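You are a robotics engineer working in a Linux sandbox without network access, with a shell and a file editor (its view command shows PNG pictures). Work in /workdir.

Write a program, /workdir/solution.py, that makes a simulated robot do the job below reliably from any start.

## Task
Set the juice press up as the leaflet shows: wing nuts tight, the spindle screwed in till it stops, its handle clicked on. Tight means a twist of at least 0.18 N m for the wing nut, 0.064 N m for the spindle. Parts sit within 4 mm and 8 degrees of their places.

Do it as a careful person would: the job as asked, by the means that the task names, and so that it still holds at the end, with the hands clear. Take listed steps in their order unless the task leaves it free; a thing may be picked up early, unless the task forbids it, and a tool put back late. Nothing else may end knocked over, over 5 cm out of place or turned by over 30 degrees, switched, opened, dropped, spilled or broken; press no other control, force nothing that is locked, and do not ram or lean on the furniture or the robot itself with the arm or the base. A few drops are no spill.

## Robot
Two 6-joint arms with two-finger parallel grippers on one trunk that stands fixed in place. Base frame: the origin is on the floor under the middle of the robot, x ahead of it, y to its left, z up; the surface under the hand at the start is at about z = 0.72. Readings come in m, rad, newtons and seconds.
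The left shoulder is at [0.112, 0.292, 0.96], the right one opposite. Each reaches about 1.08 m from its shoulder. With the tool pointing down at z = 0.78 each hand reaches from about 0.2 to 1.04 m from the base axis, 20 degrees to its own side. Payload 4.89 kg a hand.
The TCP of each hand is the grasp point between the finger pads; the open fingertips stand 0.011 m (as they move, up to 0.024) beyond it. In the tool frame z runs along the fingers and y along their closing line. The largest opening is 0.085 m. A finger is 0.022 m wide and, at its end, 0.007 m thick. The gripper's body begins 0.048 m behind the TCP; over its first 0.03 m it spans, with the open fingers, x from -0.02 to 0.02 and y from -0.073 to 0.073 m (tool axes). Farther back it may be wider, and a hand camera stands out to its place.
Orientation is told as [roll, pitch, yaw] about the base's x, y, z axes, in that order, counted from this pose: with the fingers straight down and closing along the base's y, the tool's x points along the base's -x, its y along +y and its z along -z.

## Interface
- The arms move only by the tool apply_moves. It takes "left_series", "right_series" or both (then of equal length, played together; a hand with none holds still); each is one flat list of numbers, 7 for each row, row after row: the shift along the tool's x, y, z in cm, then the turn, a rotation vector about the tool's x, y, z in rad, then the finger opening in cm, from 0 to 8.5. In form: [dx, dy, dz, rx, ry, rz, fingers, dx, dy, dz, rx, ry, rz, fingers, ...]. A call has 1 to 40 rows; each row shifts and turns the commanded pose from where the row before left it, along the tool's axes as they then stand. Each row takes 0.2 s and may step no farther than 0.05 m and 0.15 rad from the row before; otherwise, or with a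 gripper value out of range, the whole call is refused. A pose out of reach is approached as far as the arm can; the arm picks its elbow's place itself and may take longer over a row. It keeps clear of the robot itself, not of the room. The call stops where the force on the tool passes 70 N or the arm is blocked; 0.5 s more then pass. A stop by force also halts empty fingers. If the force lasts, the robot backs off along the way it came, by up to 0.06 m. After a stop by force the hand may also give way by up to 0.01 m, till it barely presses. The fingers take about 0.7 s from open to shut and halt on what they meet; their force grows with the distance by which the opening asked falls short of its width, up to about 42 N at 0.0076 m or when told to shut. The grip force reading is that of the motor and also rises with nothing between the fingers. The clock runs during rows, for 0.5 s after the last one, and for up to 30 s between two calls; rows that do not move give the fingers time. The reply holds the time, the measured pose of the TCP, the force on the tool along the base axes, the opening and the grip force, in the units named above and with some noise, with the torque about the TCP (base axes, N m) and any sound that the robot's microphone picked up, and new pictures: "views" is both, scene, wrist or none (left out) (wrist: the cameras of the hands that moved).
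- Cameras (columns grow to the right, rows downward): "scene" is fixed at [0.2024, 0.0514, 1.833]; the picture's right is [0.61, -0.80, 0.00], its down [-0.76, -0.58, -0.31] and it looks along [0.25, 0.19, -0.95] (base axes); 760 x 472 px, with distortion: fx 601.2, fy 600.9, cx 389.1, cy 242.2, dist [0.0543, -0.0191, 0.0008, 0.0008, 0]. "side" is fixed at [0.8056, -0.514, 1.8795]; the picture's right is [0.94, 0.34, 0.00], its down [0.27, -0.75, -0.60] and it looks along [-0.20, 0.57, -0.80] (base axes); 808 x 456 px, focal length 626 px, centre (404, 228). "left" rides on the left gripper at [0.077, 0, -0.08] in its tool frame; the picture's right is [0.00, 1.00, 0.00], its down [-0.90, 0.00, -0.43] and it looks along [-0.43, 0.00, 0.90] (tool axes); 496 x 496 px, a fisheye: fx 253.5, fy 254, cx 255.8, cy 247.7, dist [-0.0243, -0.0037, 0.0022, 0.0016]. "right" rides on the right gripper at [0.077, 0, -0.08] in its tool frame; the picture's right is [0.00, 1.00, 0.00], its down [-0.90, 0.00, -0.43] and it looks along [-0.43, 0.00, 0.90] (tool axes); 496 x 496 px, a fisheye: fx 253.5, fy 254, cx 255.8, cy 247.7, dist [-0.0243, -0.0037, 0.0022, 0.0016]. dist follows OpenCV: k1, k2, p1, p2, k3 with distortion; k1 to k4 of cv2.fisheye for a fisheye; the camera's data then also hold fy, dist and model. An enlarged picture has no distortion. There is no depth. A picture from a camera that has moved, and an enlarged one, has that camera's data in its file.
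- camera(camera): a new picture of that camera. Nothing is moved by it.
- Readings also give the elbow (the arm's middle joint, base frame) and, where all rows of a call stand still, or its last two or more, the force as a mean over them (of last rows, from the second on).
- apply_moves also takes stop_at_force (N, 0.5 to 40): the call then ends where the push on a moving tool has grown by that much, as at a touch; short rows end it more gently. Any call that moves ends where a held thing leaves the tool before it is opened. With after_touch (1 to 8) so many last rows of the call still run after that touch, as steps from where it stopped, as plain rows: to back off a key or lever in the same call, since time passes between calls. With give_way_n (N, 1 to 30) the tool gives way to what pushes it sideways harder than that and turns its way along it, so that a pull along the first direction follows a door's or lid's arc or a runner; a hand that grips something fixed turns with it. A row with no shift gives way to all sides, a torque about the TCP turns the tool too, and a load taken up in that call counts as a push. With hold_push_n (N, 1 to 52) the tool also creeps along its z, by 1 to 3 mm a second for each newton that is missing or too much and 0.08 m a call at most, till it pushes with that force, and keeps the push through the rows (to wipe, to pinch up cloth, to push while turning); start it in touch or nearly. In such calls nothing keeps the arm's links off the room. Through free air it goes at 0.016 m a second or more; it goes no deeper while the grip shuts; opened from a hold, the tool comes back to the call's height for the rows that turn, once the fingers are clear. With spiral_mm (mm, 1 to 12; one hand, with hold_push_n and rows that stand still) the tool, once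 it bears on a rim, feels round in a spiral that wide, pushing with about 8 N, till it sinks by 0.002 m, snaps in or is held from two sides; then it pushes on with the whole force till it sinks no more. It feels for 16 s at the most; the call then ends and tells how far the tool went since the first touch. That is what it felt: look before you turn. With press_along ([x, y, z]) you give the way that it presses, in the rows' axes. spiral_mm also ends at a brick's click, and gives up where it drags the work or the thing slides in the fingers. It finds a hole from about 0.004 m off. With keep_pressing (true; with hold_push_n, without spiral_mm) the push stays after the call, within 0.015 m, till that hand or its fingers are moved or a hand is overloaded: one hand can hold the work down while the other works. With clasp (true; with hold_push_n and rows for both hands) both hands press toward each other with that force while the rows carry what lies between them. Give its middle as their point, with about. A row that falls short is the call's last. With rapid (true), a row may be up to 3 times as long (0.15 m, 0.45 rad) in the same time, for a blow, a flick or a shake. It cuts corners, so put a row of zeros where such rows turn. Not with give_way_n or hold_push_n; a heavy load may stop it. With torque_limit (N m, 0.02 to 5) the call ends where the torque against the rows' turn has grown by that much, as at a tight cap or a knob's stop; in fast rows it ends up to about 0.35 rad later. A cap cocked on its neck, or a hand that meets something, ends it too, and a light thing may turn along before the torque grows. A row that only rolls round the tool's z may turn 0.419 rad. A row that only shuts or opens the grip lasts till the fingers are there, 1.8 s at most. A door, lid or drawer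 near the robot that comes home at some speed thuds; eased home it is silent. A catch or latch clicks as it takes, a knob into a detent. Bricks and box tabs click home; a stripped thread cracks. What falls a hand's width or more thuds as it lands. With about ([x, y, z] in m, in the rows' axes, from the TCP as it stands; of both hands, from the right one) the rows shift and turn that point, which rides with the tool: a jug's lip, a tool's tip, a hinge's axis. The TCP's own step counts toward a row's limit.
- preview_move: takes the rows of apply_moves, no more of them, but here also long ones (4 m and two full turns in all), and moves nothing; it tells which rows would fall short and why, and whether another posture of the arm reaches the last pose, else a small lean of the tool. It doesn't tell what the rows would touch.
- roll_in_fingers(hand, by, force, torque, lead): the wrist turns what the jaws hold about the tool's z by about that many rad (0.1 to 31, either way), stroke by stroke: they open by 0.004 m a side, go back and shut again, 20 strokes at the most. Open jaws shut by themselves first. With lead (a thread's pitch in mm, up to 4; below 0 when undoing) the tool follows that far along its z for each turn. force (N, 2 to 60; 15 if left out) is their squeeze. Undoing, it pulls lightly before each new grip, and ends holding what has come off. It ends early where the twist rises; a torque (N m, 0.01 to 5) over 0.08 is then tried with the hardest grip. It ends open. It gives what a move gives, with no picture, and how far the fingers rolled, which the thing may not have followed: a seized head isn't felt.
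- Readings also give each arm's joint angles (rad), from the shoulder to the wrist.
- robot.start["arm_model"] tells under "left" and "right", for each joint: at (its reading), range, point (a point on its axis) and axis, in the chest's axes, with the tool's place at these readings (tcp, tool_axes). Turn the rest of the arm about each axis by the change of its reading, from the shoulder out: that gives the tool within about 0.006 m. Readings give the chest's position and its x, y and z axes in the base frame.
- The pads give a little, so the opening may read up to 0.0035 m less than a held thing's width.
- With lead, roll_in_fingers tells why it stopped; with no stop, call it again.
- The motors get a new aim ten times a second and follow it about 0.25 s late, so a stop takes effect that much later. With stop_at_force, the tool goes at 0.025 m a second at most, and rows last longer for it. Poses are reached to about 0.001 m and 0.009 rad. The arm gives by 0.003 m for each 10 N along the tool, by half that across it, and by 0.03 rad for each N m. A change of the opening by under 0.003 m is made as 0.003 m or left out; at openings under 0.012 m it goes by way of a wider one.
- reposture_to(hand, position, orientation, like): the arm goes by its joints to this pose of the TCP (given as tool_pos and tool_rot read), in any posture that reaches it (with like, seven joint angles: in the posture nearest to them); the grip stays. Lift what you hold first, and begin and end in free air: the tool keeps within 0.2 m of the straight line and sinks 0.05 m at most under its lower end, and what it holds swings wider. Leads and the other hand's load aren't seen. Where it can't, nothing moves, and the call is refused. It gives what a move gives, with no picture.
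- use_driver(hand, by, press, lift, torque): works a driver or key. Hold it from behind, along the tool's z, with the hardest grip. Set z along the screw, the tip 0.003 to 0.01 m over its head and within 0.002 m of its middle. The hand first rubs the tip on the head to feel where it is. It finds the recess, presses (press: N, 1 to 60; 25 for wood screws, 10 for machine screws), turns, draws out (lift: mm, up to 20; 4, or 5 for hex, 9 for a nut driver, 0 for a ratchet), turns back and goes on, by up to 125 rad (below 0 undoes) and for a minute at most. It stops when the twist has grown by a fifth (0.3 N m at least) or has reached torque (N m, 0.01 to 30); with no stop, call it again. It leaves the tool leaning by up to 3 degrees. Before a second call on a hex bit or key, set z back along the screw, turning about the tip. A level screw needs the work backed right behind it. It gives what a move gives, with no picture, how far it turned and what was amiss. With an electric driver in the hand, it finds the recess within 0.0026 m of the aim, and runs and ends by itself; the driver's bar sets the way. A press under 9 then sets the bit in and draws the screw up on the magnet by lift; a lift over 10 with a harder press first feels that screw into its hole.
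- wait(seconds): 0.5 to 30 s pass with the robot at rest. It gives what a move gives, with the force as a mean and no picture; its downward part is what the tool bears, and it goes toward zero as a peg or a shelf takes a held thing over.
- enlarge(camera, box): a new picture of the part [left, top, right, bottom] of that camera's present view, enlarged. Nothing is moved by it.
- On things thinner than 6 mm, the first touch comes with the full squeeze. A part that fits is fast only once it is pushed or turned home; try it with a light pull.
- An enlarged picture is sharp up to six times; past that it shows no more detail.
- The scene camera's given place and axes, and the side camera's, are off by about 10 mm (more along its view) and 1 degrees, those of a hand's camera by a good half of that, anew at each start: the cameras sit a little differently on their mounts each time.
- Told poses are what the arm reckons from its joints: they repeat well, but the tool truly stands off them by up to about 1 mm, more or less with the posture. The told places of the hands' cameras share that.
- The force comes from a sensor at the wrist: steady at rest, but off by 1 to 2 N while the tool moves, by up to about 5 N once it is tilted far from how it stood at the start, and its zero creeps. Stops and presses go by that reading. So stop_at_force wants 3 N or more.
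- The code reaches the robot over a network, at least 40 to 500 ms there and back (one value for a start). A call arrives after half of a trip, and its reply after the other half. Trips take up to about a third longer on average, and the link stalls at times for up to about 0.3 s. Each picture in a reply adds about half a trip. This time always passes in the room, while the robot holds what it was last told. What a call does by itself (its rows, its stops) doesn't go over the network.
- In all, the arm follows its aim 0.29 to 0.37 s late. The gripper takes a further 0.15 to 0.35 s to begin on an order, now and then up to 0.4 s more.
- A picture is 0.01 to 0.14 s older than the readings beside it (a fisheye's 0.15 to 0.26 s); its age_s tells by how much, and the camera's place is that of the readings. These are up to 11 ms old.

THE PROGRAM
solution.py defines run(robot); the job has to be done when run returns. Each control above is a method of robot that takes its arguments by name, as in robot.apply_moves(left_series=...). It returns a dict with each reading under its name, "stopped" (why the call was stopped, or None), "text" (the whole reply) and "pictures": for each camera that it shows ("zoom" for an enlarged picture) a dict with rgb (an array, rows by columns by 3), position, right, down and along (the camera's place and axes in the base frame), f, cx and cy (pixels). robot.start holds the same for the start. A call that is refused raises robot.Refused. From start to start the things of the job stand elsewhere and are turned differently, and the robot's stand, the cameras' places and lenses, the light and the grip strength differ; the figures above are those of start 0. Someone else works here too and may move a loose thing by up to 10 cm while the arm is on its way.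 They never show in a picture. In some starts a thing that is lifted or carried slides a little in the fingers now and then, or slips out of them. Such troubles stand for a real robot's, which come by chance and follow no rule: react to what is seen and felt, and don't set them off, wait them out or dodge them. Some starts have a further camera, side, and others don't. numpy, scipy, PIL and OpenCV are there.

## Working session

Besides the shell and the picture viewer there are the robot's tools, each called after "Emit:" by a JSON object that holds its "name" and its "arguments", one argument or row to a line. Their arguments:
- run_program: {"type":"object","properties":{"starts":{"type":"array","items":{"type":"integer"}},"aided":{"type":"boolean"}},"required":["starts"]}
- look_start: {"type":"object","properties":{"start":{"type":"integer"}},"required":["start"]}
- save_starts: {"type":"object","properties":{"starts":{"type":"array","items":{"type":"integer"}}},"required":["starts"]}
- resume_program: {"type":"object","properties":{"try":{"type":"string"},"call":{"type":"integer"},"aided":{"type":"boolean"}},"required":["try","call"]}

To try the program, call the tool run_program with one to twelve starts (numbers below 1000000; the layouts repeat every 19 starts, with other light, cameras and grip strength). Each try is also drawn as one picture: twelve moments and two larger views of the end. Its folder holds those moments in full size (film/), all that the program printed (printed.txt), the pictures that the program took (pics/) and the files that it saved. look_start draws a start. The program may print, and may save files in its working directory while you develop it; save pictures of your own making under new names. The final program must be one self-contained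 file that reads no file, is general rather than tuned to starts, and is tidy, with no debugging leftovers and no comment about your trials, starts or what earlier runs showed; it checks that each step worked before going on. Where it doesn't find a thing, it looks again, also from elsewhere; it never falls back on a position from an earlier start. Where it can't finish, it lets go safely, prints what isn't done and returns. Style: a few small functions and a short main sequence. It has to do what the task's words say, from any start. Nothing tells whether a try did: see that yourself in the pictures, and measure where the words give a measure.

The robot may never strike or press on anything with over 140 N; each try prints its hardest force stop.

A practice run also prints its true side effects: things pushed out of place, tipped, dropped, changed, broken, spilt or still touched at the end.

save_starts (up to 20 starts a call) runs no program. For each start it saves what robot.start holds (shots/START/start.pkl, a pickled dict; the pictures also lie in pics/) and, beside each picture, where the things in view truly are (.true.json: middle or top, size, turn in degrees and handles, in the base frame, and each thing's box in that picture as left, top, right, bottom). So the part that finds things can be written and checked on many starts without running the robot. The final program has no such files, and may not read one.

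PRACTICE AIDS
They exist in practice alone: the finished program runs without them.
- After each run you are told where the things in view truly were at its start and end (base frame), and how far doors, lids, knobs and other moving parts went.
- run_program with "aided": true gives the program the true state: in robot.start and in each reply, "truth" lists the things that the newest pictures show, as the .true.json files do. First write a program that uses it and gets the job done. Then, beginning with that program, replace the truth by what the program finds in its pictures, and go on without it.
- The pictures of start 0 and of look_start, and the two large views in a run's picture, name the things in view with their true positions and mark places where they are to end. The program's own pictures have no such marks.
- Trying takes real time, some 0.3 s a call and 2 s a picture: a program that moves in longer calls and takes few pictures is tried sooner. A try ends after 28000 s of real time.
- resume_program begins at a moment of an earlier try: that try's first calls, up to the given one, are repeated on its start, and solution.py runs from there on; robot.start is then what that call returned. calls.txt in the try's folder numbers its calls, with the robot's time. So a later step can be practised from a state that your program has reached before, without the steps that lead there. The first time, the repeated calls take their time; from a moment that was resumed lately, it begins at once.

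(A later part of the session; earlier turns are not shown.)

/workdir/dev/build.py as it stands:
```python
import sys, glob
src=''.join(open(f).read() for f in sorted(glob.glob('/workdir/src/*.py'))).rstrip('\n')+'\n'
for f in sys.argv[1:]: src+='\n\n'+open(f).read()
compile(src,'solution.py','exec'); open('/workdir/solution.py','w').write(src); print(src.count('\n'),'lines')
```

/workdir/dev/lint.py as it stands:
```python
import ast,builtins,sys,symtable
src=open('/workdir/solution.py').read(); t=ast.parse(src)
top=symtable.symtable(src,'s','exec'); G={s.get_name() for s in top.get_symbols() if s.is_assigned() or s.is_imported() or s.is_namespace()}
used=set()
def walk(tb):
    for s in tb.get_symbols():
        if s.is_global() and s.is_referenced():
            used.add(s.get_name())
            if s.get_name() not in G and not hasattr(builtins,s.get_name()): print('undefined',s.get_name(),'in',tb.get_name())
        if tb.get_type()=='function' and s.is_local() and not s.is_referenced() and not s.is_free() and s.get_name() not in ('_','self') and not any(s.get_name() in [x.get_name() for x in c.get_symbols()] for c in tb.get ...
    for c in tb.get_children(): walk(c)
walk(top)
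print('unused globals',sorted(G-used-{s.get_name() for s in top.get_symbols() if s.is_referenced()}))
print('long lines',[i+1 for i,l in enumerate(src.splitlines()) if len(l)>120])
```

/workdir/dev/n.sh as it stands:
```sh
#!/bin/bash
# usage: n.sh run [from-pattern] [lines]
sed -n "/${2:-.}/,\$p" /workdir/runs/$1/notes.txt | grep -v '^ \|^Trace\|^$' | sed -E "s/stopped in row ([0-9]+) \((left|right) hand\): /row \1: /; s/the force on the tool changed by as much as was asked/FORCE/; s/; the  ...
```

Emit:
{"name": "run_program", "arguments": {
  "starts": [107,108,109,110,111,112,114,115,116,118,119,120]
}}

```text
start 107: the program ran to its end; ended at 1299 s after 544 calls; force stops 0; side effects: none; picture: runs/032_start107/film.png
truly, at the start (base frame, m): juice beaker middle [0.516, 0.586, 0.741], turned -102.0 degrees; juice pan middle [0.75, 0.494, 0.732], turned -91.0 degrees; drain disc middle [0.607, 0.482, 0.725], turned 46.0 degrees; press basket middle [0.451, 0.472, 0.757], turned -114.0 degrees; pressing plate middle [0.69, 0.613, 0.736], turned -88.0 degrees; cross beam middle [0.782, 0.177, 0.745], turned 105.0 degrees; washer middle [0.545, 0.132, 0.738], turned -90.0 degrees; washer middle [0.545, 0.067, 0.738], turned -90.0 degrees; wing nut middle [0.539, 0.0, 0.736], turned 24.0 degrees; wing nut middle [0.422, 0.165, 0.728], turned -123.0 degrees; spindle middle [0.635, 0.007, 0.784], turned -90.0 degrees; press handle middle [0.69, 0.138, 0.737], turned -124.0 degrees
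truly, at the end (base frame, m): juice beaker middle [0.584, 0.313, 0.753], turned -147.0 degrees; juice pan middle [0.661, 0.312, 0.794], turned -91.0 degrees; drain disc middle [0.675, 0.312, 0.791], turned 0.0 degrees; press basket middle [0.676, 0.312, 0.828], turned -111.0 degrees; pressing plate middle [0.675, 0.312, 0.865], turned -150.0 degrees; cross beam middle [0.676, 0.312, 0.928], turned -90.0 degrees; washer middle [0.675, 0.39, 0.932], turned -166.0 degrees; washer middle [0.675, 0.234, 0.932], turned -165.0 degrees; wing nut middle [0.675, 0.234, 0.944], turned 61.0 degrees; wing nut middle [0.675, 0.39, 0.944], turned 73.0 degrees; spindle middle [0.676, 0.312, 0.939], turned 44.0 degrees; press handle middle [0.676, 0.312, 0.993], turned -90.0 degrees
wing nut, attempt 1: the wing nut did not come free
wing nut, attempt 2: the wing nut is not in the hand
The juice press is set up.

start 108: the program ran to its end; ended at 1638 s after 655 calls; force stops 0; side effects: none; picture: runs/032_start108/film.png
truly, at the start (base frame, m): juice beaker middle [0.566, 0.541, 0.741], turned 6.0 degrees; juice pan middle [0.707, 0.555, 0.732], turned -99.0 degrees; drain disc middle [0.527, 0.227, 0.73], turned -81.0 degrees; press basket middle [0.512, 0.341, 0.757], turned 29.0 degrees; pressing plate middle [0.651, 0.687, 0.736], turned 21.0 degrees; cross beam middle [0.809, 0.099, 0.751], turned 84.0 degrees; washer middle [0.555, 0.167, 0.738], turned -87.0 degrees; washer middle [0.559, 0.102, 0.738], turned -87.0 degrees; wing nut middle [0.831, 0.334, 0.728], turned -144.0 degrees; wing nut middle [0.648, 0.212, 0.736], turned 125.0 degrees; spindle middle [0.651, 0.046, 0.784], turned -87.0 degrees; press handle middle [0.566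, 0.031, 0.737], turned 10.0 degrees; auger middle [0.59, -0.114, 0.76], turned -96.0 degrees; cone sieve middle [0.67, -0.064, 0.76], turned 89.0 degrees; parts board middle [0.681, 0.113, 0.74], turned -87.0 degrees; peel spout middle [0.67, -0.165, 0.76], turned 88.0 degrees
truly, at the end (base frame, m): juice beaker middle [0.633, 0.362, 0.753], turned -59.0 degrees; juice pan middle [0.711, 0.362, 0.794], turned -90.0 degrees; drain disc middle [0.724, 0.362, 0.791], turned 115.0 degrees; press basket middle [0.725, 0.361, 0.828], turned 147.0 degrees; pressing plate middle [0.724, 0.361, 0.865], turned -29.0 degrees; cross beam middle [0.726, 0.362, 0.928], turned -90.0 degrees; washer middle [0.724, 0.44, 0.932], turned -175.0 degrees; washer middle [0.725, 0.284, 0.932], turned -160.0 degrees; wing nut middle [0.725, 0.284, 0.944], turned 59.0 degrees; wing nut middle [0.725, 0.44, 0.944], turned -104.0 degrees; spindle middle [0.726, 0.362, 0.939], turned 49.0 degrees; press handle middle [0.726, 0.362, 0.993], turned 90.0 degrees
cross beam, attempt 1: the arm did not arrive: stopped in row 6 (left hand): the held thing left the tool; the commanded pose is now the measured one
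cross beam, attempt 2: the cross beam is not in the hand
wing nut, attempt 1: the arm did not arrive: stopped in row 7 (left hand): the held thing left the tool; the commanded pose is now the measured one
wing nut, attempt 2: the wing nut is not in the hand
The juice press is set up.

start 109: the program ran to its end; ended at 1175 s after 532 calls; force stops 0; side effects: none; picture: runs/032_start109/film.png
truly, at the start (base frame, m): juice beaker middle [0.443, 0.576, 0.741], turned 157.0 degrees; juice pan middle [0.71, 0.478, 0.732], turned 27.0 degrees; drain disc middle [0.459, 0.177, 0.725], turned -170.0 degrees; press basket middle [0.424, 0.404, 0.757], turned 144.0 degrees; pressing plate middle [0.743, 0.637, 0.736], turned -126.0 degrees; cross beam middle [0.775, 0.113, 0.751], turned -77.0 degrees; washer middle [0.545, 0.132, 0.738], turned -90.0 degrees; washer middle [0.545, 0.067, 0.738], turned -90.0 degrees; wing nut middle [0.586, 0.182, 0.728], turned -67.0 degrees; wing nut middle [0.464, 0.097, 0.728], turned 170.0 degrees; spindle middle [0.635, 0.007, 0.784], turned -90.0 degrees; press handle middle [0.694, 0.141, 0.737], turned 87.0 degrees; cone sieve middle [0.62, -0.114, 0.76], turned 89.0 degrees; parts board middle [0.668, 0.072, 0.74], turned -90.0 degrees; mill seal middle [0.71, -0.09, 0.76], turned -13.0 degrees; auger middle [0.54, -0.164, 0.76], turned -96.0 degrees
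truly, at the end (base frame, m): juice beaker middle [0.584, 0.312, 0.753], turned 96.0 degrees; juice pan middle [0.662, 0.312, 0.794], turned -90.0 degrees; drain disc middle [0.675, 0.312, 0.791], turned -17.0 degrees; press basket middle [0.675, 0.312, 0.828], turned 142.0 degrees; pressing plate middle [0.674, 0.312, 0.865], turned 157.0 degrees; cross beam middle [0.675, 0.311, 0.928], turned 90.0 degrees; washer middle [0.674, 0.39, 0.932], turned -166.0 degrees; washer middle [0.674, 0.234, 0.932], turned -164.0 degrees; wing nut middle [0.675, 0.39, 0.944], turned 81.0 degrees; wing nut middle [0.675, 0.234, 0.944], turned -89.0 degrees; spindle middle [0.675, 0.311, 0.939], turned 17.0 degrees; press handle middle [0.675, 0.311, 0.993], turned 91.0 degrees
The juice press is set up.

start 110: the program ran to its end; ended at 1300 s after 597 calls; force stops 0; side effects: none; picture: runs/032_start110/film.png
truly, at the start (base frame, m): juice beaker middle [0.596, 0.522, 0.741], turned -78.0 degrees; juice pan middle [0.863, 0.513, 0.732], turned 0.0 degrees; drain disc middle [0.719, 0.06, 0.733], turned 170.0 degrees; press basket middle [0.587, 0.205, 0.757], turned 57.0 degrees; pressing plate middle [0.421, 0.405, 0.736], turned -159.0 degrees; cross beam middle [0.89, 0.022, 0.751], turned -90.0 degrees; washer middle [0.645, 0.082, 0.738], turned -90.0 degrees; washer middle [0.645, 0.017, 0.738], turned -90.0 degrees; wing nut middle [0.886, 0.198, 0.728], turned 138.0 degrees; wing nut middle [0.846, 0.05, 0.736], turned -71.0 degrees; spindle middle [0.735, -0.043, 0.784], turned -90.0 degrees; press handle middle [0.523, -0.035, 0.729], turned 137.0 degrees
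truly, at the end (base frame, m): juice beaker middle [0.684, 0.261, 0.753], turned -157.0 degrees; juice pan middle [0.761, 0.262, 0.794], turned -90.0 degrees; drain disc middle [0.775, 0.262, 0.791], turned 37.0 degrees; press basket middle [0.776, 0.262, 0.828], turned 83.0 degrees; pressing plate middle [0.776, 0.261, 0.865], turned -102.0 degrees; cross beam middle [0.775, 0.263, 0.928], turned 90.0 degrees; washer middle [0.775, 0.34, 0.932], turned 0.0 degrees; washer middle [0.775, 0.184, 0.932], turned -165.0 degrees; wing nut middle [0.775, 0.34, 0.944], turned 66.0 degrees; wing nut middle [0.775, 0.184, 0.944], turned 53.0 degrees; spindle middle [0.775, 0.263, 0.939], turned 59.0 degrees; press handle middle [0.775, 0.263, 0.993], turned 90.0 degrees
pan, attempt 1: the arm did not arrive: stopped in row 20 (left hand): the held thing left the tool; the commanded pose is now the measured one
pan, attempt 2: the pan is not in the hand
pan, attempt 3: the arm did not arrive: stopped in row 9 (left hand): the held thing left the tool; the commanded pose is now the measured one
pan, attempt 4: the pan is not in the hand
drain disc, attempt 1: the arm did not arrive: stopped in row 10 (left hand): the held thing left the tool; the commanded pose is now the measured one
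drain disc, attempt 2: the drain disc is not in the hand
spindle, attempt 1: the spindle slid in the fingers
The juice press is set up.

start 111: the program ran to its end; ended at 1378 s after 564 calls; force stops 0; side effects: none; picture: runs/032_start111/film.png
truly, at the start (base frame, m): juice beaker middle [0.574, 0.413, 0.741], turned -45.0 degrees; juice pan middle [0.708, 0.391, 0.732], turned -84.0 degrees; drain disc middle [0.545, -0.094, 0.733], turned 165.0 degrees; press basket middle [0.424, 0.315, 0.757], turned 134.0 degrees; pressing plate middle [0.651, 0.525, 0.736], turned -124.0 degrees; cross beam middle [0.711, -0.016, 0.741], turned 168.0 degrees; washer middle [0.545, 0.032, 0.738], turned -90.0 degrees; washer middle [0.545, -0.033, 0.738], turned -90.0 degrees; wing nut middle [0.395, -0.117, 0.728], turned 114.0 degrees; wing nut middle [0.526, 0.303, 0.728], turned 176.0 degrees; spindle middle [0.635, -0.093, 0.784], turned -90.0 degrees; press handle middle [0.793, 0.165, 0.729], turned 73.0 degrees; parts board middle [0.668, -0.028, 0.74], turned -90.0 degrees; cone sieve middle [0.62, -0.214, 0.76], turned 89.0 degrees
truly, at the end (base frame, m): juice beaker middle [0.584, 0.212, 0.753], turned -136.0 degrees; juice pan middle [0.662, 0.212, 0.794], turned -90.0 degrees; drain disc middle [0.676, 0.213, 0.791], turned 165.0 degrees; press basket middle [0.677, 0.213, 0.828], turned 162.0 degrees; pressing plate middle [0.676, 0.213, 0.865], turned -65.0 degrees; cross beam middle [0.675, 0.212, 0.928], turned 90.0 degrees; washer middle [0.675, 0.29, 0.932], turned 14.0 degrees; washer middle [0.675, 0.134, 0.932], turned 165.0 degrees; wing nut middle [0.675, 0.134, 0.944], turned 48.0 degrees; wing nut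 middle [0.675, 0.29, 0.944], turned 58.0 degrees; spindle middle [0.675, 0.212, 0.939], turned 54.0 degrees; press handle middle [0.675, 0.212, 0.993], turned -90.0 degrees
The juice press is set up.

start 112: the program ran to its end; ended at 1403 s after 585 calls; force stops 0; side effects: none; picture: runs/032_start112/film.png
truly, at the start (base frame, m): juice beaker middle [0.448, 0.486, 0.741], turned 103.0 degrees; juice pan middle [0.657, 0.398, 0.732], turned -87.0 degrees; drain disc middle [0.657, 0.067, 0.733], turned 49.0 degrees; press basket middle [0.383, 0.329, 0.757], turned 54.0 degrees; pressing plate middle [0.703, 0.529, 0.736], turned -170.0 degrees; cross beam middle [0.693, 0.045, 0.745], turned -119.0 degrees; washer middle [0.481, 0.031, 0.738], turned -90.0 degrees; washer middle [0.481, -0.034, 0.738], turned -90.0 degrees; wing nut middle [0.851, -0.101, 0.728], turned -35.0 degrees; wing nut middle [0.52, 0.026, 0.736], turned 60.0 degrees; spindle middle [0.571, -0.094, 0.784], turned -90.0 degrees; press handle middle [0.467, 0.125, 0.729], turned -86.0 degrees; parts board middle [0.604, -0.03, 0.74], turned -90.0 degrees; cone sieve middle [0.57, -0.214, 0.76], turned 89.0 degrees; mill seal middle [0.66, -0.19, 0.76], turned -13.0 degrees; auger middle [0.49, -0.264, 0.76], turned -96.0 degrees
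truly, at the end (base frame, m): juice beaker middle [0.534, 0.212, 0.753], turned -21.0 degrees; juice pan middle [0.611, 0.212, 0.794], turned -90.0 degrees; drain disc middle [0.625, 0.212, 0.791], turned 111.0 degrees; press basket middle [0.625, 0.213, 0.828], turned -17.0 degrees; pressing plate middle [0.625, 0.212, 0.865], turned -109.0 degrees; cross beam middle [0.625, 0.212, 0.928], turned -90.0 degrees; washer middle [0.625, 0.29, 0.932], turned -114.0 degrees; washer middle [0.625, 0.134, 0.932], turned 180.0 degrees; wing nut middle [0.625, 0.134, 0.944], turned -108.0 degrees; wing nut middle [0.625, 0.29, 0.944], turned 62.0 degrees; spindle middle [0.625, 0.212, 0.939], turned -175.0 degrees; press handle middle [0.625, 0.212, 0.993], turned 90.0 degrees
washer, attempt 1: the washer is not in the hand
The juice press is set up.

start 114: the program ran to its end; ended at 1481 s after 565 calls; force stops 0; side effects: none; picture: runs/032_start114/film.png
truly, at the start (base frame, m): juice beaker middle [0.422, 0.457, 0.741], turned -54.0 degrees; juice pan middle [0.623, 0.44, 0.732], turned 19.0 degrees; drain disc middle [0.378, 0.183, 0.725], turned -52.0 degrees; press basket middle [0.324, 0.316, 0.757], turned 106.0 degrees; pressing plate middle [0.552, 0.585, 0.736], turned -8.0 degrees; cross beam middle [0.69, 0.022, 0.751], turned -90.0 degrees; washer middle [0.445, 0.082, 0.738], turned -90.0 degrees; washer middle [0.445, 0.017, 0.738], turned -90.0 degrees; wing nut middle [0.68, 0.163, 0.728], turned 125.0 degrees; wing nut middle [0.563, -0.079, 0.736], turned 1.0 degrees; spindle middle [0.535, -0.043, 0.784], turned -90.0 degrees; press handle middle [0.678, 0.265, 0.729], turned 69.0 degrees; mill seal middle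 [0.61, -0.14, 0.76], turned -13.0 degrees; cone sieve middle [0.52, -0.164, 0.76], turned 89.0 degrees; parts board middle [0.567, 0.022, 0.74], turned -90.0 degrees; brass collar middle [0.595, -0.195, 0.76], turned -124.0 degrees
truly, at the end (base frame, m): juice beaker middle [0.484, 0.262, 0.753], turned 157.0 degrees; juice pan middle [0.561, 0.261, 0.794], turned -89.0 degrees; drain disc middle [0.575, 0.26, 0.791], turned 28.0 degrees; press basket middle [0.574, 0.26, 0.828], turned 128.0 degrees; pressing plate middle [0.575, 0.259, 0.865], turned 60.0 degrees; cross beam middle [0.575, 0.263, 0.928], turned 90.0 degrees; washer middle [0.575, 0.341, 0.932], turned 15.0 degrees; washer middle [0.576, 0.185, 0.932], turned -179.0 degrees; wing nut middle [0.575, 0.34, 0.944], turned 75.0 degrees; wing nut middle [0.575, 0.184, 0.944], turned 47.0 degrees; spindle middle [0.575, 0.263, 0.939], turned 46.0 degrees; press handle middle [0.575, 0.263, 0.993], turned 90.0 degrees
beaker, attempt 1: the arm did not arrive: stopped in row 11 (left hand): the held thing left the tool; the commanded pose is now the measured one
beaker, attempt 2: the beaker is not in the hand
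The juice press is set up.

start 115: the program ran to its end; ended at 1084 s after 521 calls; force stops 0; side effects: none; picture: runs/032_start115/film.png
truly, at the start (base frame, m): juice beaker middle [0.436, 0.496, 0.741], turned 162.0 degrees; juice pan middle [0.7, 0.5, 0.732], turned -95.0 degrees; drain disc middle [0.601, 0.16, 0.733], turned -26.0 degrees; press basket middle [0.395, 0.344, 0.757], turned -108.0 degrees; pressing plate middle [0.562, 0.518, 0.736], turned -16.0 degrees; cross beam middle [0.709, 0.007, 0.746], turned -8.0 degrees; washer middle [0.495, 0.132, 0.738], turned -90.0 degrees; washer middle [0.495, 0.067, 0.738], turned -90.0 degrees; wing nut middle [0.358, -0.02, 0.728], turned 179.0 degrees; wing nut middle [0.362, 0.182, 0.728], turned 51.0 degrees; spindle middle [0.585, 0.007, 0.784], turned -90.0 degrees; press handle middle [0.739, 0.228, 0.729], turned -112.0 degrees; cone sieve middle [0.57, -0.114, 0.76], turned 89.0 degrees; auger middle [0.49, -0.164, 0.76], turned -96.0 degrees
truly, at the end (base frame, m): juice beaker middle [0.534, 0.312, 0.753], turned 85.0 degrees; juice pan middle [0.611, 0.312, 0.794], turned -88.0 degrees; drain disc middle [0.625, 0.313, 0.791], turned 107.0 degrees; press basket middle [0.626, 0.312, 0.828], turned 74.0 degrees; pressing plate middle [0.626, 0.313, 0.865], turned -91.0 degrees; cross beam middle [0.625, 0.312, 0.928], turned -90.0 degrees; washer middle [0.624, 0.39, 0.932], turned -166.0 degrees; washer middle [0.625, 0.234, 0.932], turned -165.0 degrees; wing nut middle [0.625, 0.234, 0.944], turned -117.0 degrees; wing nut middle [0.625, 0.39, 0.944], turned 76.0 degrees; spindle middle [0.625, 0.312, 0.939], turned 29.0 degrees; press handle middle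 [0.625, 0.312, 0.993], turned -88.0 degrees
pan, attempt 1: the pan did not go down into its place
The juice press is set up.

start 116: the program ran to its end; ended at 1674 s after 737 calls; force stops 0; side effects: none; picture: runs/032_start116/film.png
truly, at the start (base frame, m): juice beaker middle [0.422, 0.52, 0.741], turned 93.0 degrees; juice pan middle [0.734, 0.385, 0.732], turned -97.0 degrees; drain disc middle [0.44, 0.033, 0.725], turned 154.0 degrees; press basket middle [0.401, 0.276, 0.757], turned 131.0 degrees; pressing plate middle [0.743, 0.502, 0.736], turned -89.0 degrees; cross beam middle [0.485, -0.033, 0.742], turned 121.0 degrees; washer middle [0.526, 0.04, 0.738], turned -89.0 degrees; washer middle [0.527, -0.025, 0.738], turned -89.0 degrees; wing nut middle [0.735, -0.09, 0.736], turned -103.0 degrees; wing nut middle [0.541, 0.187, 0.729], turned 163.0 degrees; spindle middle [0.618, -0.084, 0.784], turned -89.0 degrees; press handle middle [0.681, 0.062, 0.737], turned 39.0 degrees
truly, at the end (base frame, m): juice beaker middle [0.583, 0.212, 0.753], turned 152.0 degrees; juice pan middle [0.662, 0.212, 0.794], turned -90.0 degrees; drain disc middle [0.675, 0.212, 0.791], turned 92.0 degrees; press basket middle [0.674, 0.212, 0.828], turned -134.0 degrees; pressing plate middle [0.674, 0.212, 0.865], turned -14.0 degrees; cross beam middle [0.675, 0.212, 0.928], turned 90.0 degrees; washer middle [0.675, 0.289, 0.932], turned 17.0 degrees; washer middle [0.675, 0.134, 0.932], turned -178.0 degrees; wing nut middle [0.675, 0.134, 0.944], turned -137.0 degrees; wing nut middle [0.675, 0.29, 0.944], turned -179.0 degrees; spindle middle [0.675, 0.212, 0.939], turned -157.0 degrees; press handle middle [0.675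, 0.212, 0.993], turned -90.0 degrees
pan, attempt 1: the pan is no longer there
wing nut, attempt 1: the wing nut slid in the fingers
wing nut, attempt 1: the arm did not arrive: stopped in row 11 (left hand): the held thing left the tool; the commanded pose is now the measured one
wing nut, attempt 2: the wing nut is not in the hand
spindle, attempt 1: the spindle slid in the fingers
The juice press is set up.

start 118: the program ran to its end; ended at 1358 s after 618 calls; force stops 0; side effects: none; picture: runs/032_start118/film.png
truly, at the start (base frame, m): juice beaker middle [0.809, 0.399, 0.741], turned -1.0 degrees; juice pan middle [0.789, 0.528, 0.732], turned -47.0 degrees; drain disc middle [0.513, 0.125, 0.725], turned 12.0 degrees; press basket middle [0.636, 0.421, 0.757], turned -89.0 degrees; pressing plate middle [0.499, 0.414, 0.736], turned 92.0 degrees; cross beam middle [0.572, 0.059, 0.746], turned 89.0 degrees; washer middle [0.592, 0.082, 0.739], turned -91.0 degrees; washer middle [0.593, 0.017, 0.74], turned -90.0 degrees; wing nut middle [0.418, 0.07, 0.728], turned 166.0 degrees; wing nut middle [0.649, 0.023, 0.736], turned 125.0 degrees; spindle middle [0.685, -0.043, 0.784], turned -90.0 degrees; press handle middle [0.807, 0.198, 0.734], turned 165.0 degrees; auger middle [0.59, -0.214, 0.76], turned -96.0 degrees; cone sieve middle [0.67, -0.164, 0.76], turned 89.0 degrees
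truly, at the end (base frame, m): juice beaker middle [0.634, 0.262, 0.753], turned -55.0 degrees; juice pan middle [0.711, 0.262, 0.794], turned -90.0 degrees; drain disc middle [0.726, 0.262, 0.791], turned -47.0 degrees; press basket middle [0.726, 0.263, 0.828], turned -86.0 degrees; pressing plate middle [0.725, 0.263, 0.865], turned 152.0 degrees; cross beam middle [0.724, 0.263, 0.928], turned -90.0 degrees; washer middle [0.724, 0.341, 0.932], turned -165.0 degrees; washer middle [0.724, 0.184, 0.932], turned -180.0 degrees; wing nut middle [0.725, 0.184, 0.944], turned -72.0 degrees; wing nut middle [0.725, 0.34, 0.944], turned 51.0 degrees; spindle middle [0.724, 0.263, 0.939], turned -15.0 degrees; press handle middle [0.724, 0.263, 0.993], turned 90.0 degrees
The juice press is set up.

start 119: the program ran to its end; ended at 1592 s after 617 calls; force stops 0; side effects: none; picture: runs/032_start119/film.png
truly, at the start (base frame, m): juice beaker middle [0.366, 0.485, 0.741], turned 83.0 degrees; juice pan middle [0.689, 0.469, 0.732], turned -86.0 degrees; drain disc middle [0.315, 0.133, 0.725], turned -165.0 degrees; press basket middle [0.408, 0.282, 0.757], turned -172.0 degrees; pressing plate middle [0.664, 0.592, 0.736], turned 169.0 degrees; cross beam middle [0.754, 0.188, 0.738], turned 86.0 degrees; washer middle [0.495, 0.082, 0.738], turned -90.0 degrees; washer middle [0.495, 0.017, 0.738], turned -90.0 degrees; wing nut middle [0.432, -0.048, 0.728], turned 177.0 degrees; wing nut middle [0.679, 0.141, 0.728], turned -149.0 degrees; spindle middle [0.585, -0.043, 0.784], turned -90.0 degrees; press handle middle [0.595, 0.048, 0.737], turned -120.0 degrees; parts board middle [0.618, 0.022, 0.74], turned -90.0 degrees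; cone sieve middle [0.57, -0.164, 0.76], turned 89.0 degrees; mill seal middle [0.66, -0.14, 0.76], turned -13.0 degrees; auger middle [0.49, -0.214, 0.76], turned -96.0 degrees
truly, at the end (base frame, m): juice beaker middle [0.534, 0.262, 0.753], turned 3.0 degrees; juice pan middle [0.611, 0.262, 0.794], turned -90.0 degrees; drain disc middle [0.625, 0.263, 0.791], turned 79.0 degrees; press basket middle [0.625, 0.263, 0.828], turned -170.0 degrees; pressing plate middle [0.624, 0.263, 0.865], turned -118.0 degrees; cross beam middle [0.625, 0.262, 0.928], turned 90.0 degrees; washer middle [0.625, 0.339, 0.932], turned -165.0 degrees; washer middle [0.625, 0.184, 0.932], turned -179.0 degrees; wing nut middle [0.625, 0.184, 0.944], turned -103.0 degrees; wing nut middle [0.625, 0.34, 0.944], turned -118.0 degrees; spindle middle [0.625, 0.262, 0.939], turned 28.0 degrees; press handle middle [0.625, 0.262, 0.993], turned 90.0 degrees
wing nut, attempt 1: the arm did not arrive: stopped in row 11 (left hand): the held thing left the tool; the commanded pose is now the measured one
wing nut, attempt 2: the wing nut is not in the hand
The juice press is set up.

start 120: the program ran to its end; ended at 1614 s after 667 calls; force stops 0; side effects: none; picture: runs/032_start120/film.png
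truly, at the start (base frame, m): juice beaker middle [0.486, 0.348, 0.741], turned -63.0 degrees; juice pan middle [0.819, 0.389, 0.732], turned -94.0 degrees; drain disc middle [0.73, 0.022, 0.733], turned -90.0 degrees; press basket middle [0.611, 0.496, 0.757], turned -53.0 degrees; pressing plate middle [0.97, 0.516, 0.736], turned -102.0 degrees; cross beam middle [0.719, 0.012, 0.752], turned -144.0 degrees; washer middle [0.645, 0.032, 0.738], turned -90.0 degrees; washer middle [0.645, -0.033, 0.739], turned -91.0 degrees; wing nut middle [0.929, -0.053, 0.728], turned -5.0 degrees; wing nut middle [0.916, -0.107, 0.736], turned 51.0 degrees; spindle middle [0.735, -0.093, 0.784], turned -90.0 degrees; press handle middle [0.535, 0.15, 0.729], turned 152.0 degrees
truly, at the end (base frame, m): juice beaker middle [0.684, 0.212, 0.753], turned -139.0 degrees; juice pan middle [0.762, 0.212, 0.794], turned -90.0 degrees; drain disc middle [0.775, 0.212, 0.791], turned -93.0 degrees; press basket middle [0.776, 0.213, 0.828], turned -94.0 degrees; pressing plate middle [0.776, 0.212, 0.865], turned -163.0 degrees; cross beam middle [0.775, 0.212, 0.928], turned 90.0 degrees; washer middle [0.775, 0.29, 0.932], turned -17.0 degrees; washer middle [0.775, 0.134, 0.932], turned 179.0 degrees; wing nut middle [0.775, 0.134, 0.944], turned 49.0 degrees; wing nut middle [0.775, 0.29, 0.944], turned 166.0 degrees; spindle middle [0.775, 0.212, 0.939], turned 43.0 degrees; press handle middle [0.775, 0.212, 0.993], turned 90.0 degrees
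pan, attempt 1: the pan did not go down into its place
pan, attempt 2: the pan did not go down into its place
The juice press is set up.
```

```bash
cd /workdir; export OMP_NUM_THREADS=1 OPENBLAS_NUM_THREADS=1; for s in 115 120; do echo == $s; W=150 dev/n.sh 032_start$s '.' 300 | sed -n '/DONE beaker/,/DONE pan/p' | grep -v "find\|approach"; done; echo == 114; W=150 dev/n.sh 032_start114 '.' 300 | sed -n '1,/DONE pressing/p' | grep  "calib\|carry\|lower\|confirm\|hold <-\?[0-9]\.\|!"
```

```text
== 115
[43 100s] do DONE beaker
[56 140s]   close_on gap 3.6 F [-0.2,-0.8,0.3] off [-0.2,0.0,-0.5]
[58 143s]   hold <88.5,187.5,20.0 l0.6 y-4> moved [-0.2,0.5,-0.0] [-0.5,0.2,-1.2] 0.661 gap 3.6 F [0.2,-0.3,-1.6]
[60 149s]    hold <-1.5,-0.0,84.4 l2.4 y0> moved [0.2,1.3,0.7] [-2.3,-0.2,-0.1] 0.579 gap 3.1 F [0.2,-0.4,-1.2]
[60 149s]   carry <0.1,0.5,62.0 l0.0 y0> 0.426 lean 0
[62 153s]      ! {stop_at_force: 8} row 8: FORCE[] F [0.1,-0.8,0.4] M [0.08,0.08,0.02]
[63 160s]      ! {hold_push_n: 8,spiral_mm: 4} row 3: it sank and bears again,or is held from two sides[] F [1.7,-0.5,0.1] M [0.01,0.08,-0.03]
[64 162s]      ! {stop_at_force: 8} row 4: FORCE[] F [1.0,-0.4,0.7] M [0.02,0.1,-0.02]
[64 162s]    lower TROUBLE the pan did not go down into its place
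[66 165s]  hold <-3.1,2.1,106.4 l1.9 y-1> moved [-0.4,-0.2,0.5] [0.9,0.1,0.7] 0.604 gap 3.1 F [0.2,-0.3,-2.1]
[68 166s]    hold <0.3,-0.5,84.6 l0.5 y-0> moved [0.3,0.2,0.4] [0.2,0.3,0.2] 0.615 gap 3.1 F [0.3,-0.4,-1.1]
[68 166s]   carry <0.1,0.6,62.0 l0.0 y-0> 0.445 lean 2
[70 171s]      ! {stop_at_force: 8} row 8: FORCE[] F [1.0,-0.3,0.4] M [0.05,0.12,0.0]
[70 171s]   lower <0.1,1.4,64.6 l0.0 y0> gap 3.1 F [1.0,-0.3,0.4]
[72 176s]   release gap 10.8 F [0.3,-0.2,-0.5]
[73 176s]   confirm pan <0.2,1.3,62.2 l0.7 y3> 0.692
[73 176s] do DONE pan cpu 18s
== 120
[43 110s] do DONE beaker
[56 144s]   close_on gap 4.0 F [0.3,-0.6,0.7] off [0.6,0.1,-0.3]
[58 146s]   hold <58.5,174.3,20.8 l0.7 y-2> moved [-1.7,0.1,0.1] [-0.4,-0.5,-1.7] 0.672 gap 4.0 F [-0.3,-0.2,-0.4]
[60 154s]    hold <2.2,0.4,84.8 l3.2 y-0> moved [0.8,1.5,0.5] [-2.8,-1.5,0.6] 0.566 gap 3.7 F [0.2,-0.4,-0.7]
[60 154s]   carry <0.2,0.1,62.0 l0.0 y-0> 0.492 lean 1
[62 158s]      ! {stop_at_force: 8} row 7: FORCE[] F [0.1,-0.6,2.1] M [0.0,-0.04,-0.03]
[63 166s]      ! {hold_push_n: 8,spiral_mm: 4} row 3: it sank and bears again,or is held from two sides[] F [-0.6,0.2,1.5] M [0.02,-0.05,-0.01]
[64 167s]      ! {stop_at_force: 8} row 4: FORCE[] F [0.1,0.2,1.5] M [-0.03,-0.05,-0.01]
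[64 167s]    lower TROUBLE the pan did not go down into its place
[66 170s]  hold <4.9,1.1,109.1 l1.9 y-0> moved [-0.3,-0.2,0.4] [0.4,-1.2,-0.3] 0.571 gap 3.7 F [0.3,-0.6,-1.4]
[68 173s]    hold <-0.3,0.8,85.4 l0.5 y-0> moved [0.0,0.1,0.5] [0.1,0.4,-0.0] 0.593 gap 3.7 F [-0.2,0.5,-1.1]
[68 173s]   carry <0.2,0.2,62.0 l0.0 y-0> 0.459 lean 4
[70 177s]      ! {stop_at_force: 8} row 6: FORCE[] F [0.5,0.2,1.7] M [-0.03,0.04,0.01]
[71 195s]      ! {hold_push_n: 8,spiral_mm: 4} None [] F [1.0,3.2,8.0] M [-0.04,0.0,-0.03]
[72 196s]      ! {stop_at_force: 8} row 4: FORCE[] F [0.2,0.1,1.6] M [-0.06,-0.03,-0.02]
[72 196s]    lower TROUBLE the pan did not go down into its place
[74 199s]  hold <2.9,-1.0,107.5 l1.6 y0> moved [-0.2,-1.0,0.3] [0.5,-0.9,0.5] 0.602 gap 3.7 F [-0.1,0.0,-1.2]
[76 207s]    hold <-271.4,120.0,21.5 l1.4 y90> moved [0.6,0.7,0.6] [0.2,1.2,0.3] 0.626 gap 3.7 F [0.8,0.1,-0.7]
[76 207s]   carry <-270.0,120.0,1.0 l0.0 y90> 0.626 lean 4
[78 211s]      ! {stop_at_force: 8} row 3: FORCE[] F [0.7,0.1,0.9] M [0.08,0.03,0.01]
[79 229s]      ! {hold_push_n: 8,spiral_mm: 4} None [] F [-1.3,2.1,6.2] M [0.1,0.04,0.02]
[80 230s]      ! {stop_at_force: 8} row 3: FORCE[] F [-0.1,-0.1,1.8] M [0.05,0.02,0.0]
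[80 230s]   lower <-268.9,120.5,4.1 l0.4 y90> gap 3.7 F [-0.1,-0.1,1.8]
[82 236s]   release gap 12.1 F [0.6,-0.3,0.4]
[95 262s]   close_on gap 3.7 F [0.1,0.0,0.2] off [0.3,-0.2,-0.2]
[97 264s]   hold <-268.7,119.3,20.2 l0.6 y90> moved [-0.2,-0.8,0.1] [-0.4,-0.4,-0.2] 0.667 gap 3.7 F [0.4,-0.2,-0.9]
[99 272s]    hold <-0.4,-1.2,86.2 l0.1 y-0> moved [-1.4,0.0,-0.1] [-0.0,-0.0,0.2] 0.65 gap 3.7 F [0.8,-0.3,-0.4]
[99 272s]   carry <-0.0,-0.1,62.0 l0.0 y0> 0.518 lean 1
[101 277s]   lower <-0.3,-0.4,63.2 l0.2 y-0> gap 3.7 F [-0.5,-0.2,3.8]
[103 283s]   release gap 12.1 F [0.3,-0.1,0.7]
[104 283s]   confirm pan <-0.1,0.3,62.4 l0.5 y0> 0.694
[104 283s] do DONE pan cpu 9s
== 114
[22 42s]  calibrate left [0.575,0.262,0.72] 0.572 [1.823,-0.426,-8.387]
[37 106s]      ! {} row 11: the held thing left the tool[] F [-0.3,0.5,-0.3] M [-0.07,-0.04,-0.01]
[37 106s]    carry TROUBLE the arm did not arrive: row 11: the held thing left the tool
[70 230s]    carry <-130.0,241.2,20.9 l87.0 y-0> 0.75 lean 4
[72 236s]    lower <-129.9,241.4,20.6 l87.3 y-0> gap 43.2 F [0.5,0.7,0.5]
[92 284s]   carry <-91.6,-0.2,12.0 l0.0 y105> 0.568 lean 45
[94 289s]   lower <-91.3,-0.4,11.9 l0.4 y105> gap 43.6 F [0.3,0.4,-1.0]
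[97 295s]   confirm beaker <-91.2,-0.6,11.8 l0.2 y105> 0.865
[116 362s]    hold <1.4,-0.3,85.0 l3.4 y0> moved [0.2,1.1,0.0] [-0.5,-3.1,-0.2] 0.683 gap 3.6 F [0.6,0.6,-0.4]
[116 362s]   carry <-0.2,-0.2,62.0 l0.0 y-0> 0.511 lean 12
[118 368s]   lower <0.3,-0.5,62.8 l0.2 y0> gap 3.6 F [-0.2,0.3,4.1]
[121 374s]   confirm pan <0.3,-0.7,62.0 l0.3 y-0> 0.697
[138 417s]    hold <0.2,-1.5,100.1 l0.1 y75> moved [-0.6,-0.5,0.1] [0.2,0.2,0.0] 0.688 gap 60.1 F [0.9,0.5,-0.1]
[138 417s]   carry <-0.1,-0.3,66.0 l0.0 y75> 0.523 lean 0
[140 424s]   lower <0.2,0.0,66.3 l0.1 y75> gap 60.1 F [1.1,0.1,1.5]
[143 430s]   confirm drain disc <0.4,0.1,65.9 l0.3 y75> 0.673
[160 469s]    hold <0.6,2.8,99.0 l1.1 y15> moved [0.7,1.3,0.3] [-1.1,0.5,-0.2] 0.619 gap 4.4 F [1.0,0.5,-3.3]
[160 469s]   carry <-0.0,-0.3,71.2 l0.0 y15> 0.532 lean 11
[162 475s]      ! {stop_at_force: 8} row 11: FORCE[] F [1.3,0.6,-1.7] M [0.07,0.02,0.03]
[163 492s]      ! {hold_push_n: 8,spiral_mm: 4} None [] F [5.2,9.6,6.5] M [0.26,-0.06,-0.06]
[164 495s]   lower <-1.4,-1.6,73.9 l0.7 y18> gap 4.0 F [5.2,12.1,11.9]
[167 502s]   confirm basket <-0.9,-2.3,72.3 l0.4 y18> 0.755
[184 544s]    hold <-0.7,-3.2,159.6 l0.3 y75> moved [-0.3,-0.9,0.6] [-0.1,-0.3,-0.4] 0.556 gap 23.1 F [0.5,0.5,0.8]
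[184 544s]   carry <-1.1,-2.9,129.6 l0.0 y75> 0.947 lean 24
[186 550s]      ! {stop_at_force: 8} row 13: FORCE[] F [0.7,0.7,3.4] M [-0.07,-0.04,0.05]
[186 550s]   lower <-0.3,-3.7,132.0 l0.1 y75> gap 23.1 F [0.7,0.7,3.4]
[189 556s]   confirm pressing plate <-0.2,-3.6,129.6 l0.1 y75> 0.72
```

```bash
cd /workdir; for d in runs/032_start*; do echo $(basename $d) $(grep -c "do DONE" $d/notes.txt) $(grep -h "tighten True" $d/notes.txt | awk '{print $(NF-1)}') $(grep -ho "heard: [a-z ,]*" $d/notes.txt | sort | uniq -c); done
```

```text
032_start107 12 0.39 0.33 0.4 1 heard: snap
032_start108 12 0.35 0.33 0.23 1 heard: snap 1 heard: thud
032_start109 12 0.29 0.29 0.37 1 heard: snap
032_start110 12 0.35 0.33 0.22 1 heard: snap 3 heard: thud
032_start111 12 0.4 0.37 0.29 1 heard: snap
032_start112 12 0.38 0.32 0.23 1 heard: snap
032_start114 12 0.41 0.36 0.26 1 heard: snap
032_start115 12 0.32 0.34 0.46 1 heard: snap
032_start116 12 0.41 0.47 0.28 1 heard: snap 1 heard: thud
032_start118 12 0.54 0.31 0.25 1 heard: snap
032_start119 12 0.36 0.34 0.5 1 heard: snap 1 heard: thud
032_start120 12 0.28 0.33 0.31 1 heard: snap
```

```bash
cd /workdir; export OMP_NUM_THREADS=1 OPENBLAS_NUM_THREADS=1; python dev/build.py; cmp solution.py dev/final_candidate.py && echo same; python dev/lint.py | grep "undefined\|long"; grep -n "open(\|pickle\|truth\|import \|TODO\|debug" solution.py; grep -n "#" solution.py | grep -v "# -----"; grep -n "print(" solution.py
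```

```text
1839 lines
same
long lines []
7:import collections
8:import contextlib
9:import functools
10:import itertools
12:import cv2
13:import numpy as np
14:from scipy.spatial import ConvexHull
15:from scipy.spatial.transform import Rotation
227:# The frame is bolted down, so the bench, its walls, the leaflets and the other kit are given from it.
331:# hue range (degrees), least saturation, most saturation, most brightness against the table's
766:# The least gap round the hand, the least from the forearm's axis, and the most spare opening (mm).
980:# Point in the frame, radius and distance (mm), then the yaw and slant of the gaze (degrees).
1705:# A part ends at a place (mm) on the axis of another, in one of some turns. It enters a guide of some
1706:# depth on the way there, and is let go a rise above the place, to drop or to be fastened from there.
1813:            print(f'{part.model.name}, attempt {troubles.total()}: {trouble}')
1826:            print(f'The hand is not clear: {trouble}.')
1836:        print('The juice press is set up.')
1838:        print(f'Stopped: {trouble}. Not fitted:', ', '.join(step.model.name for step in undone))
```

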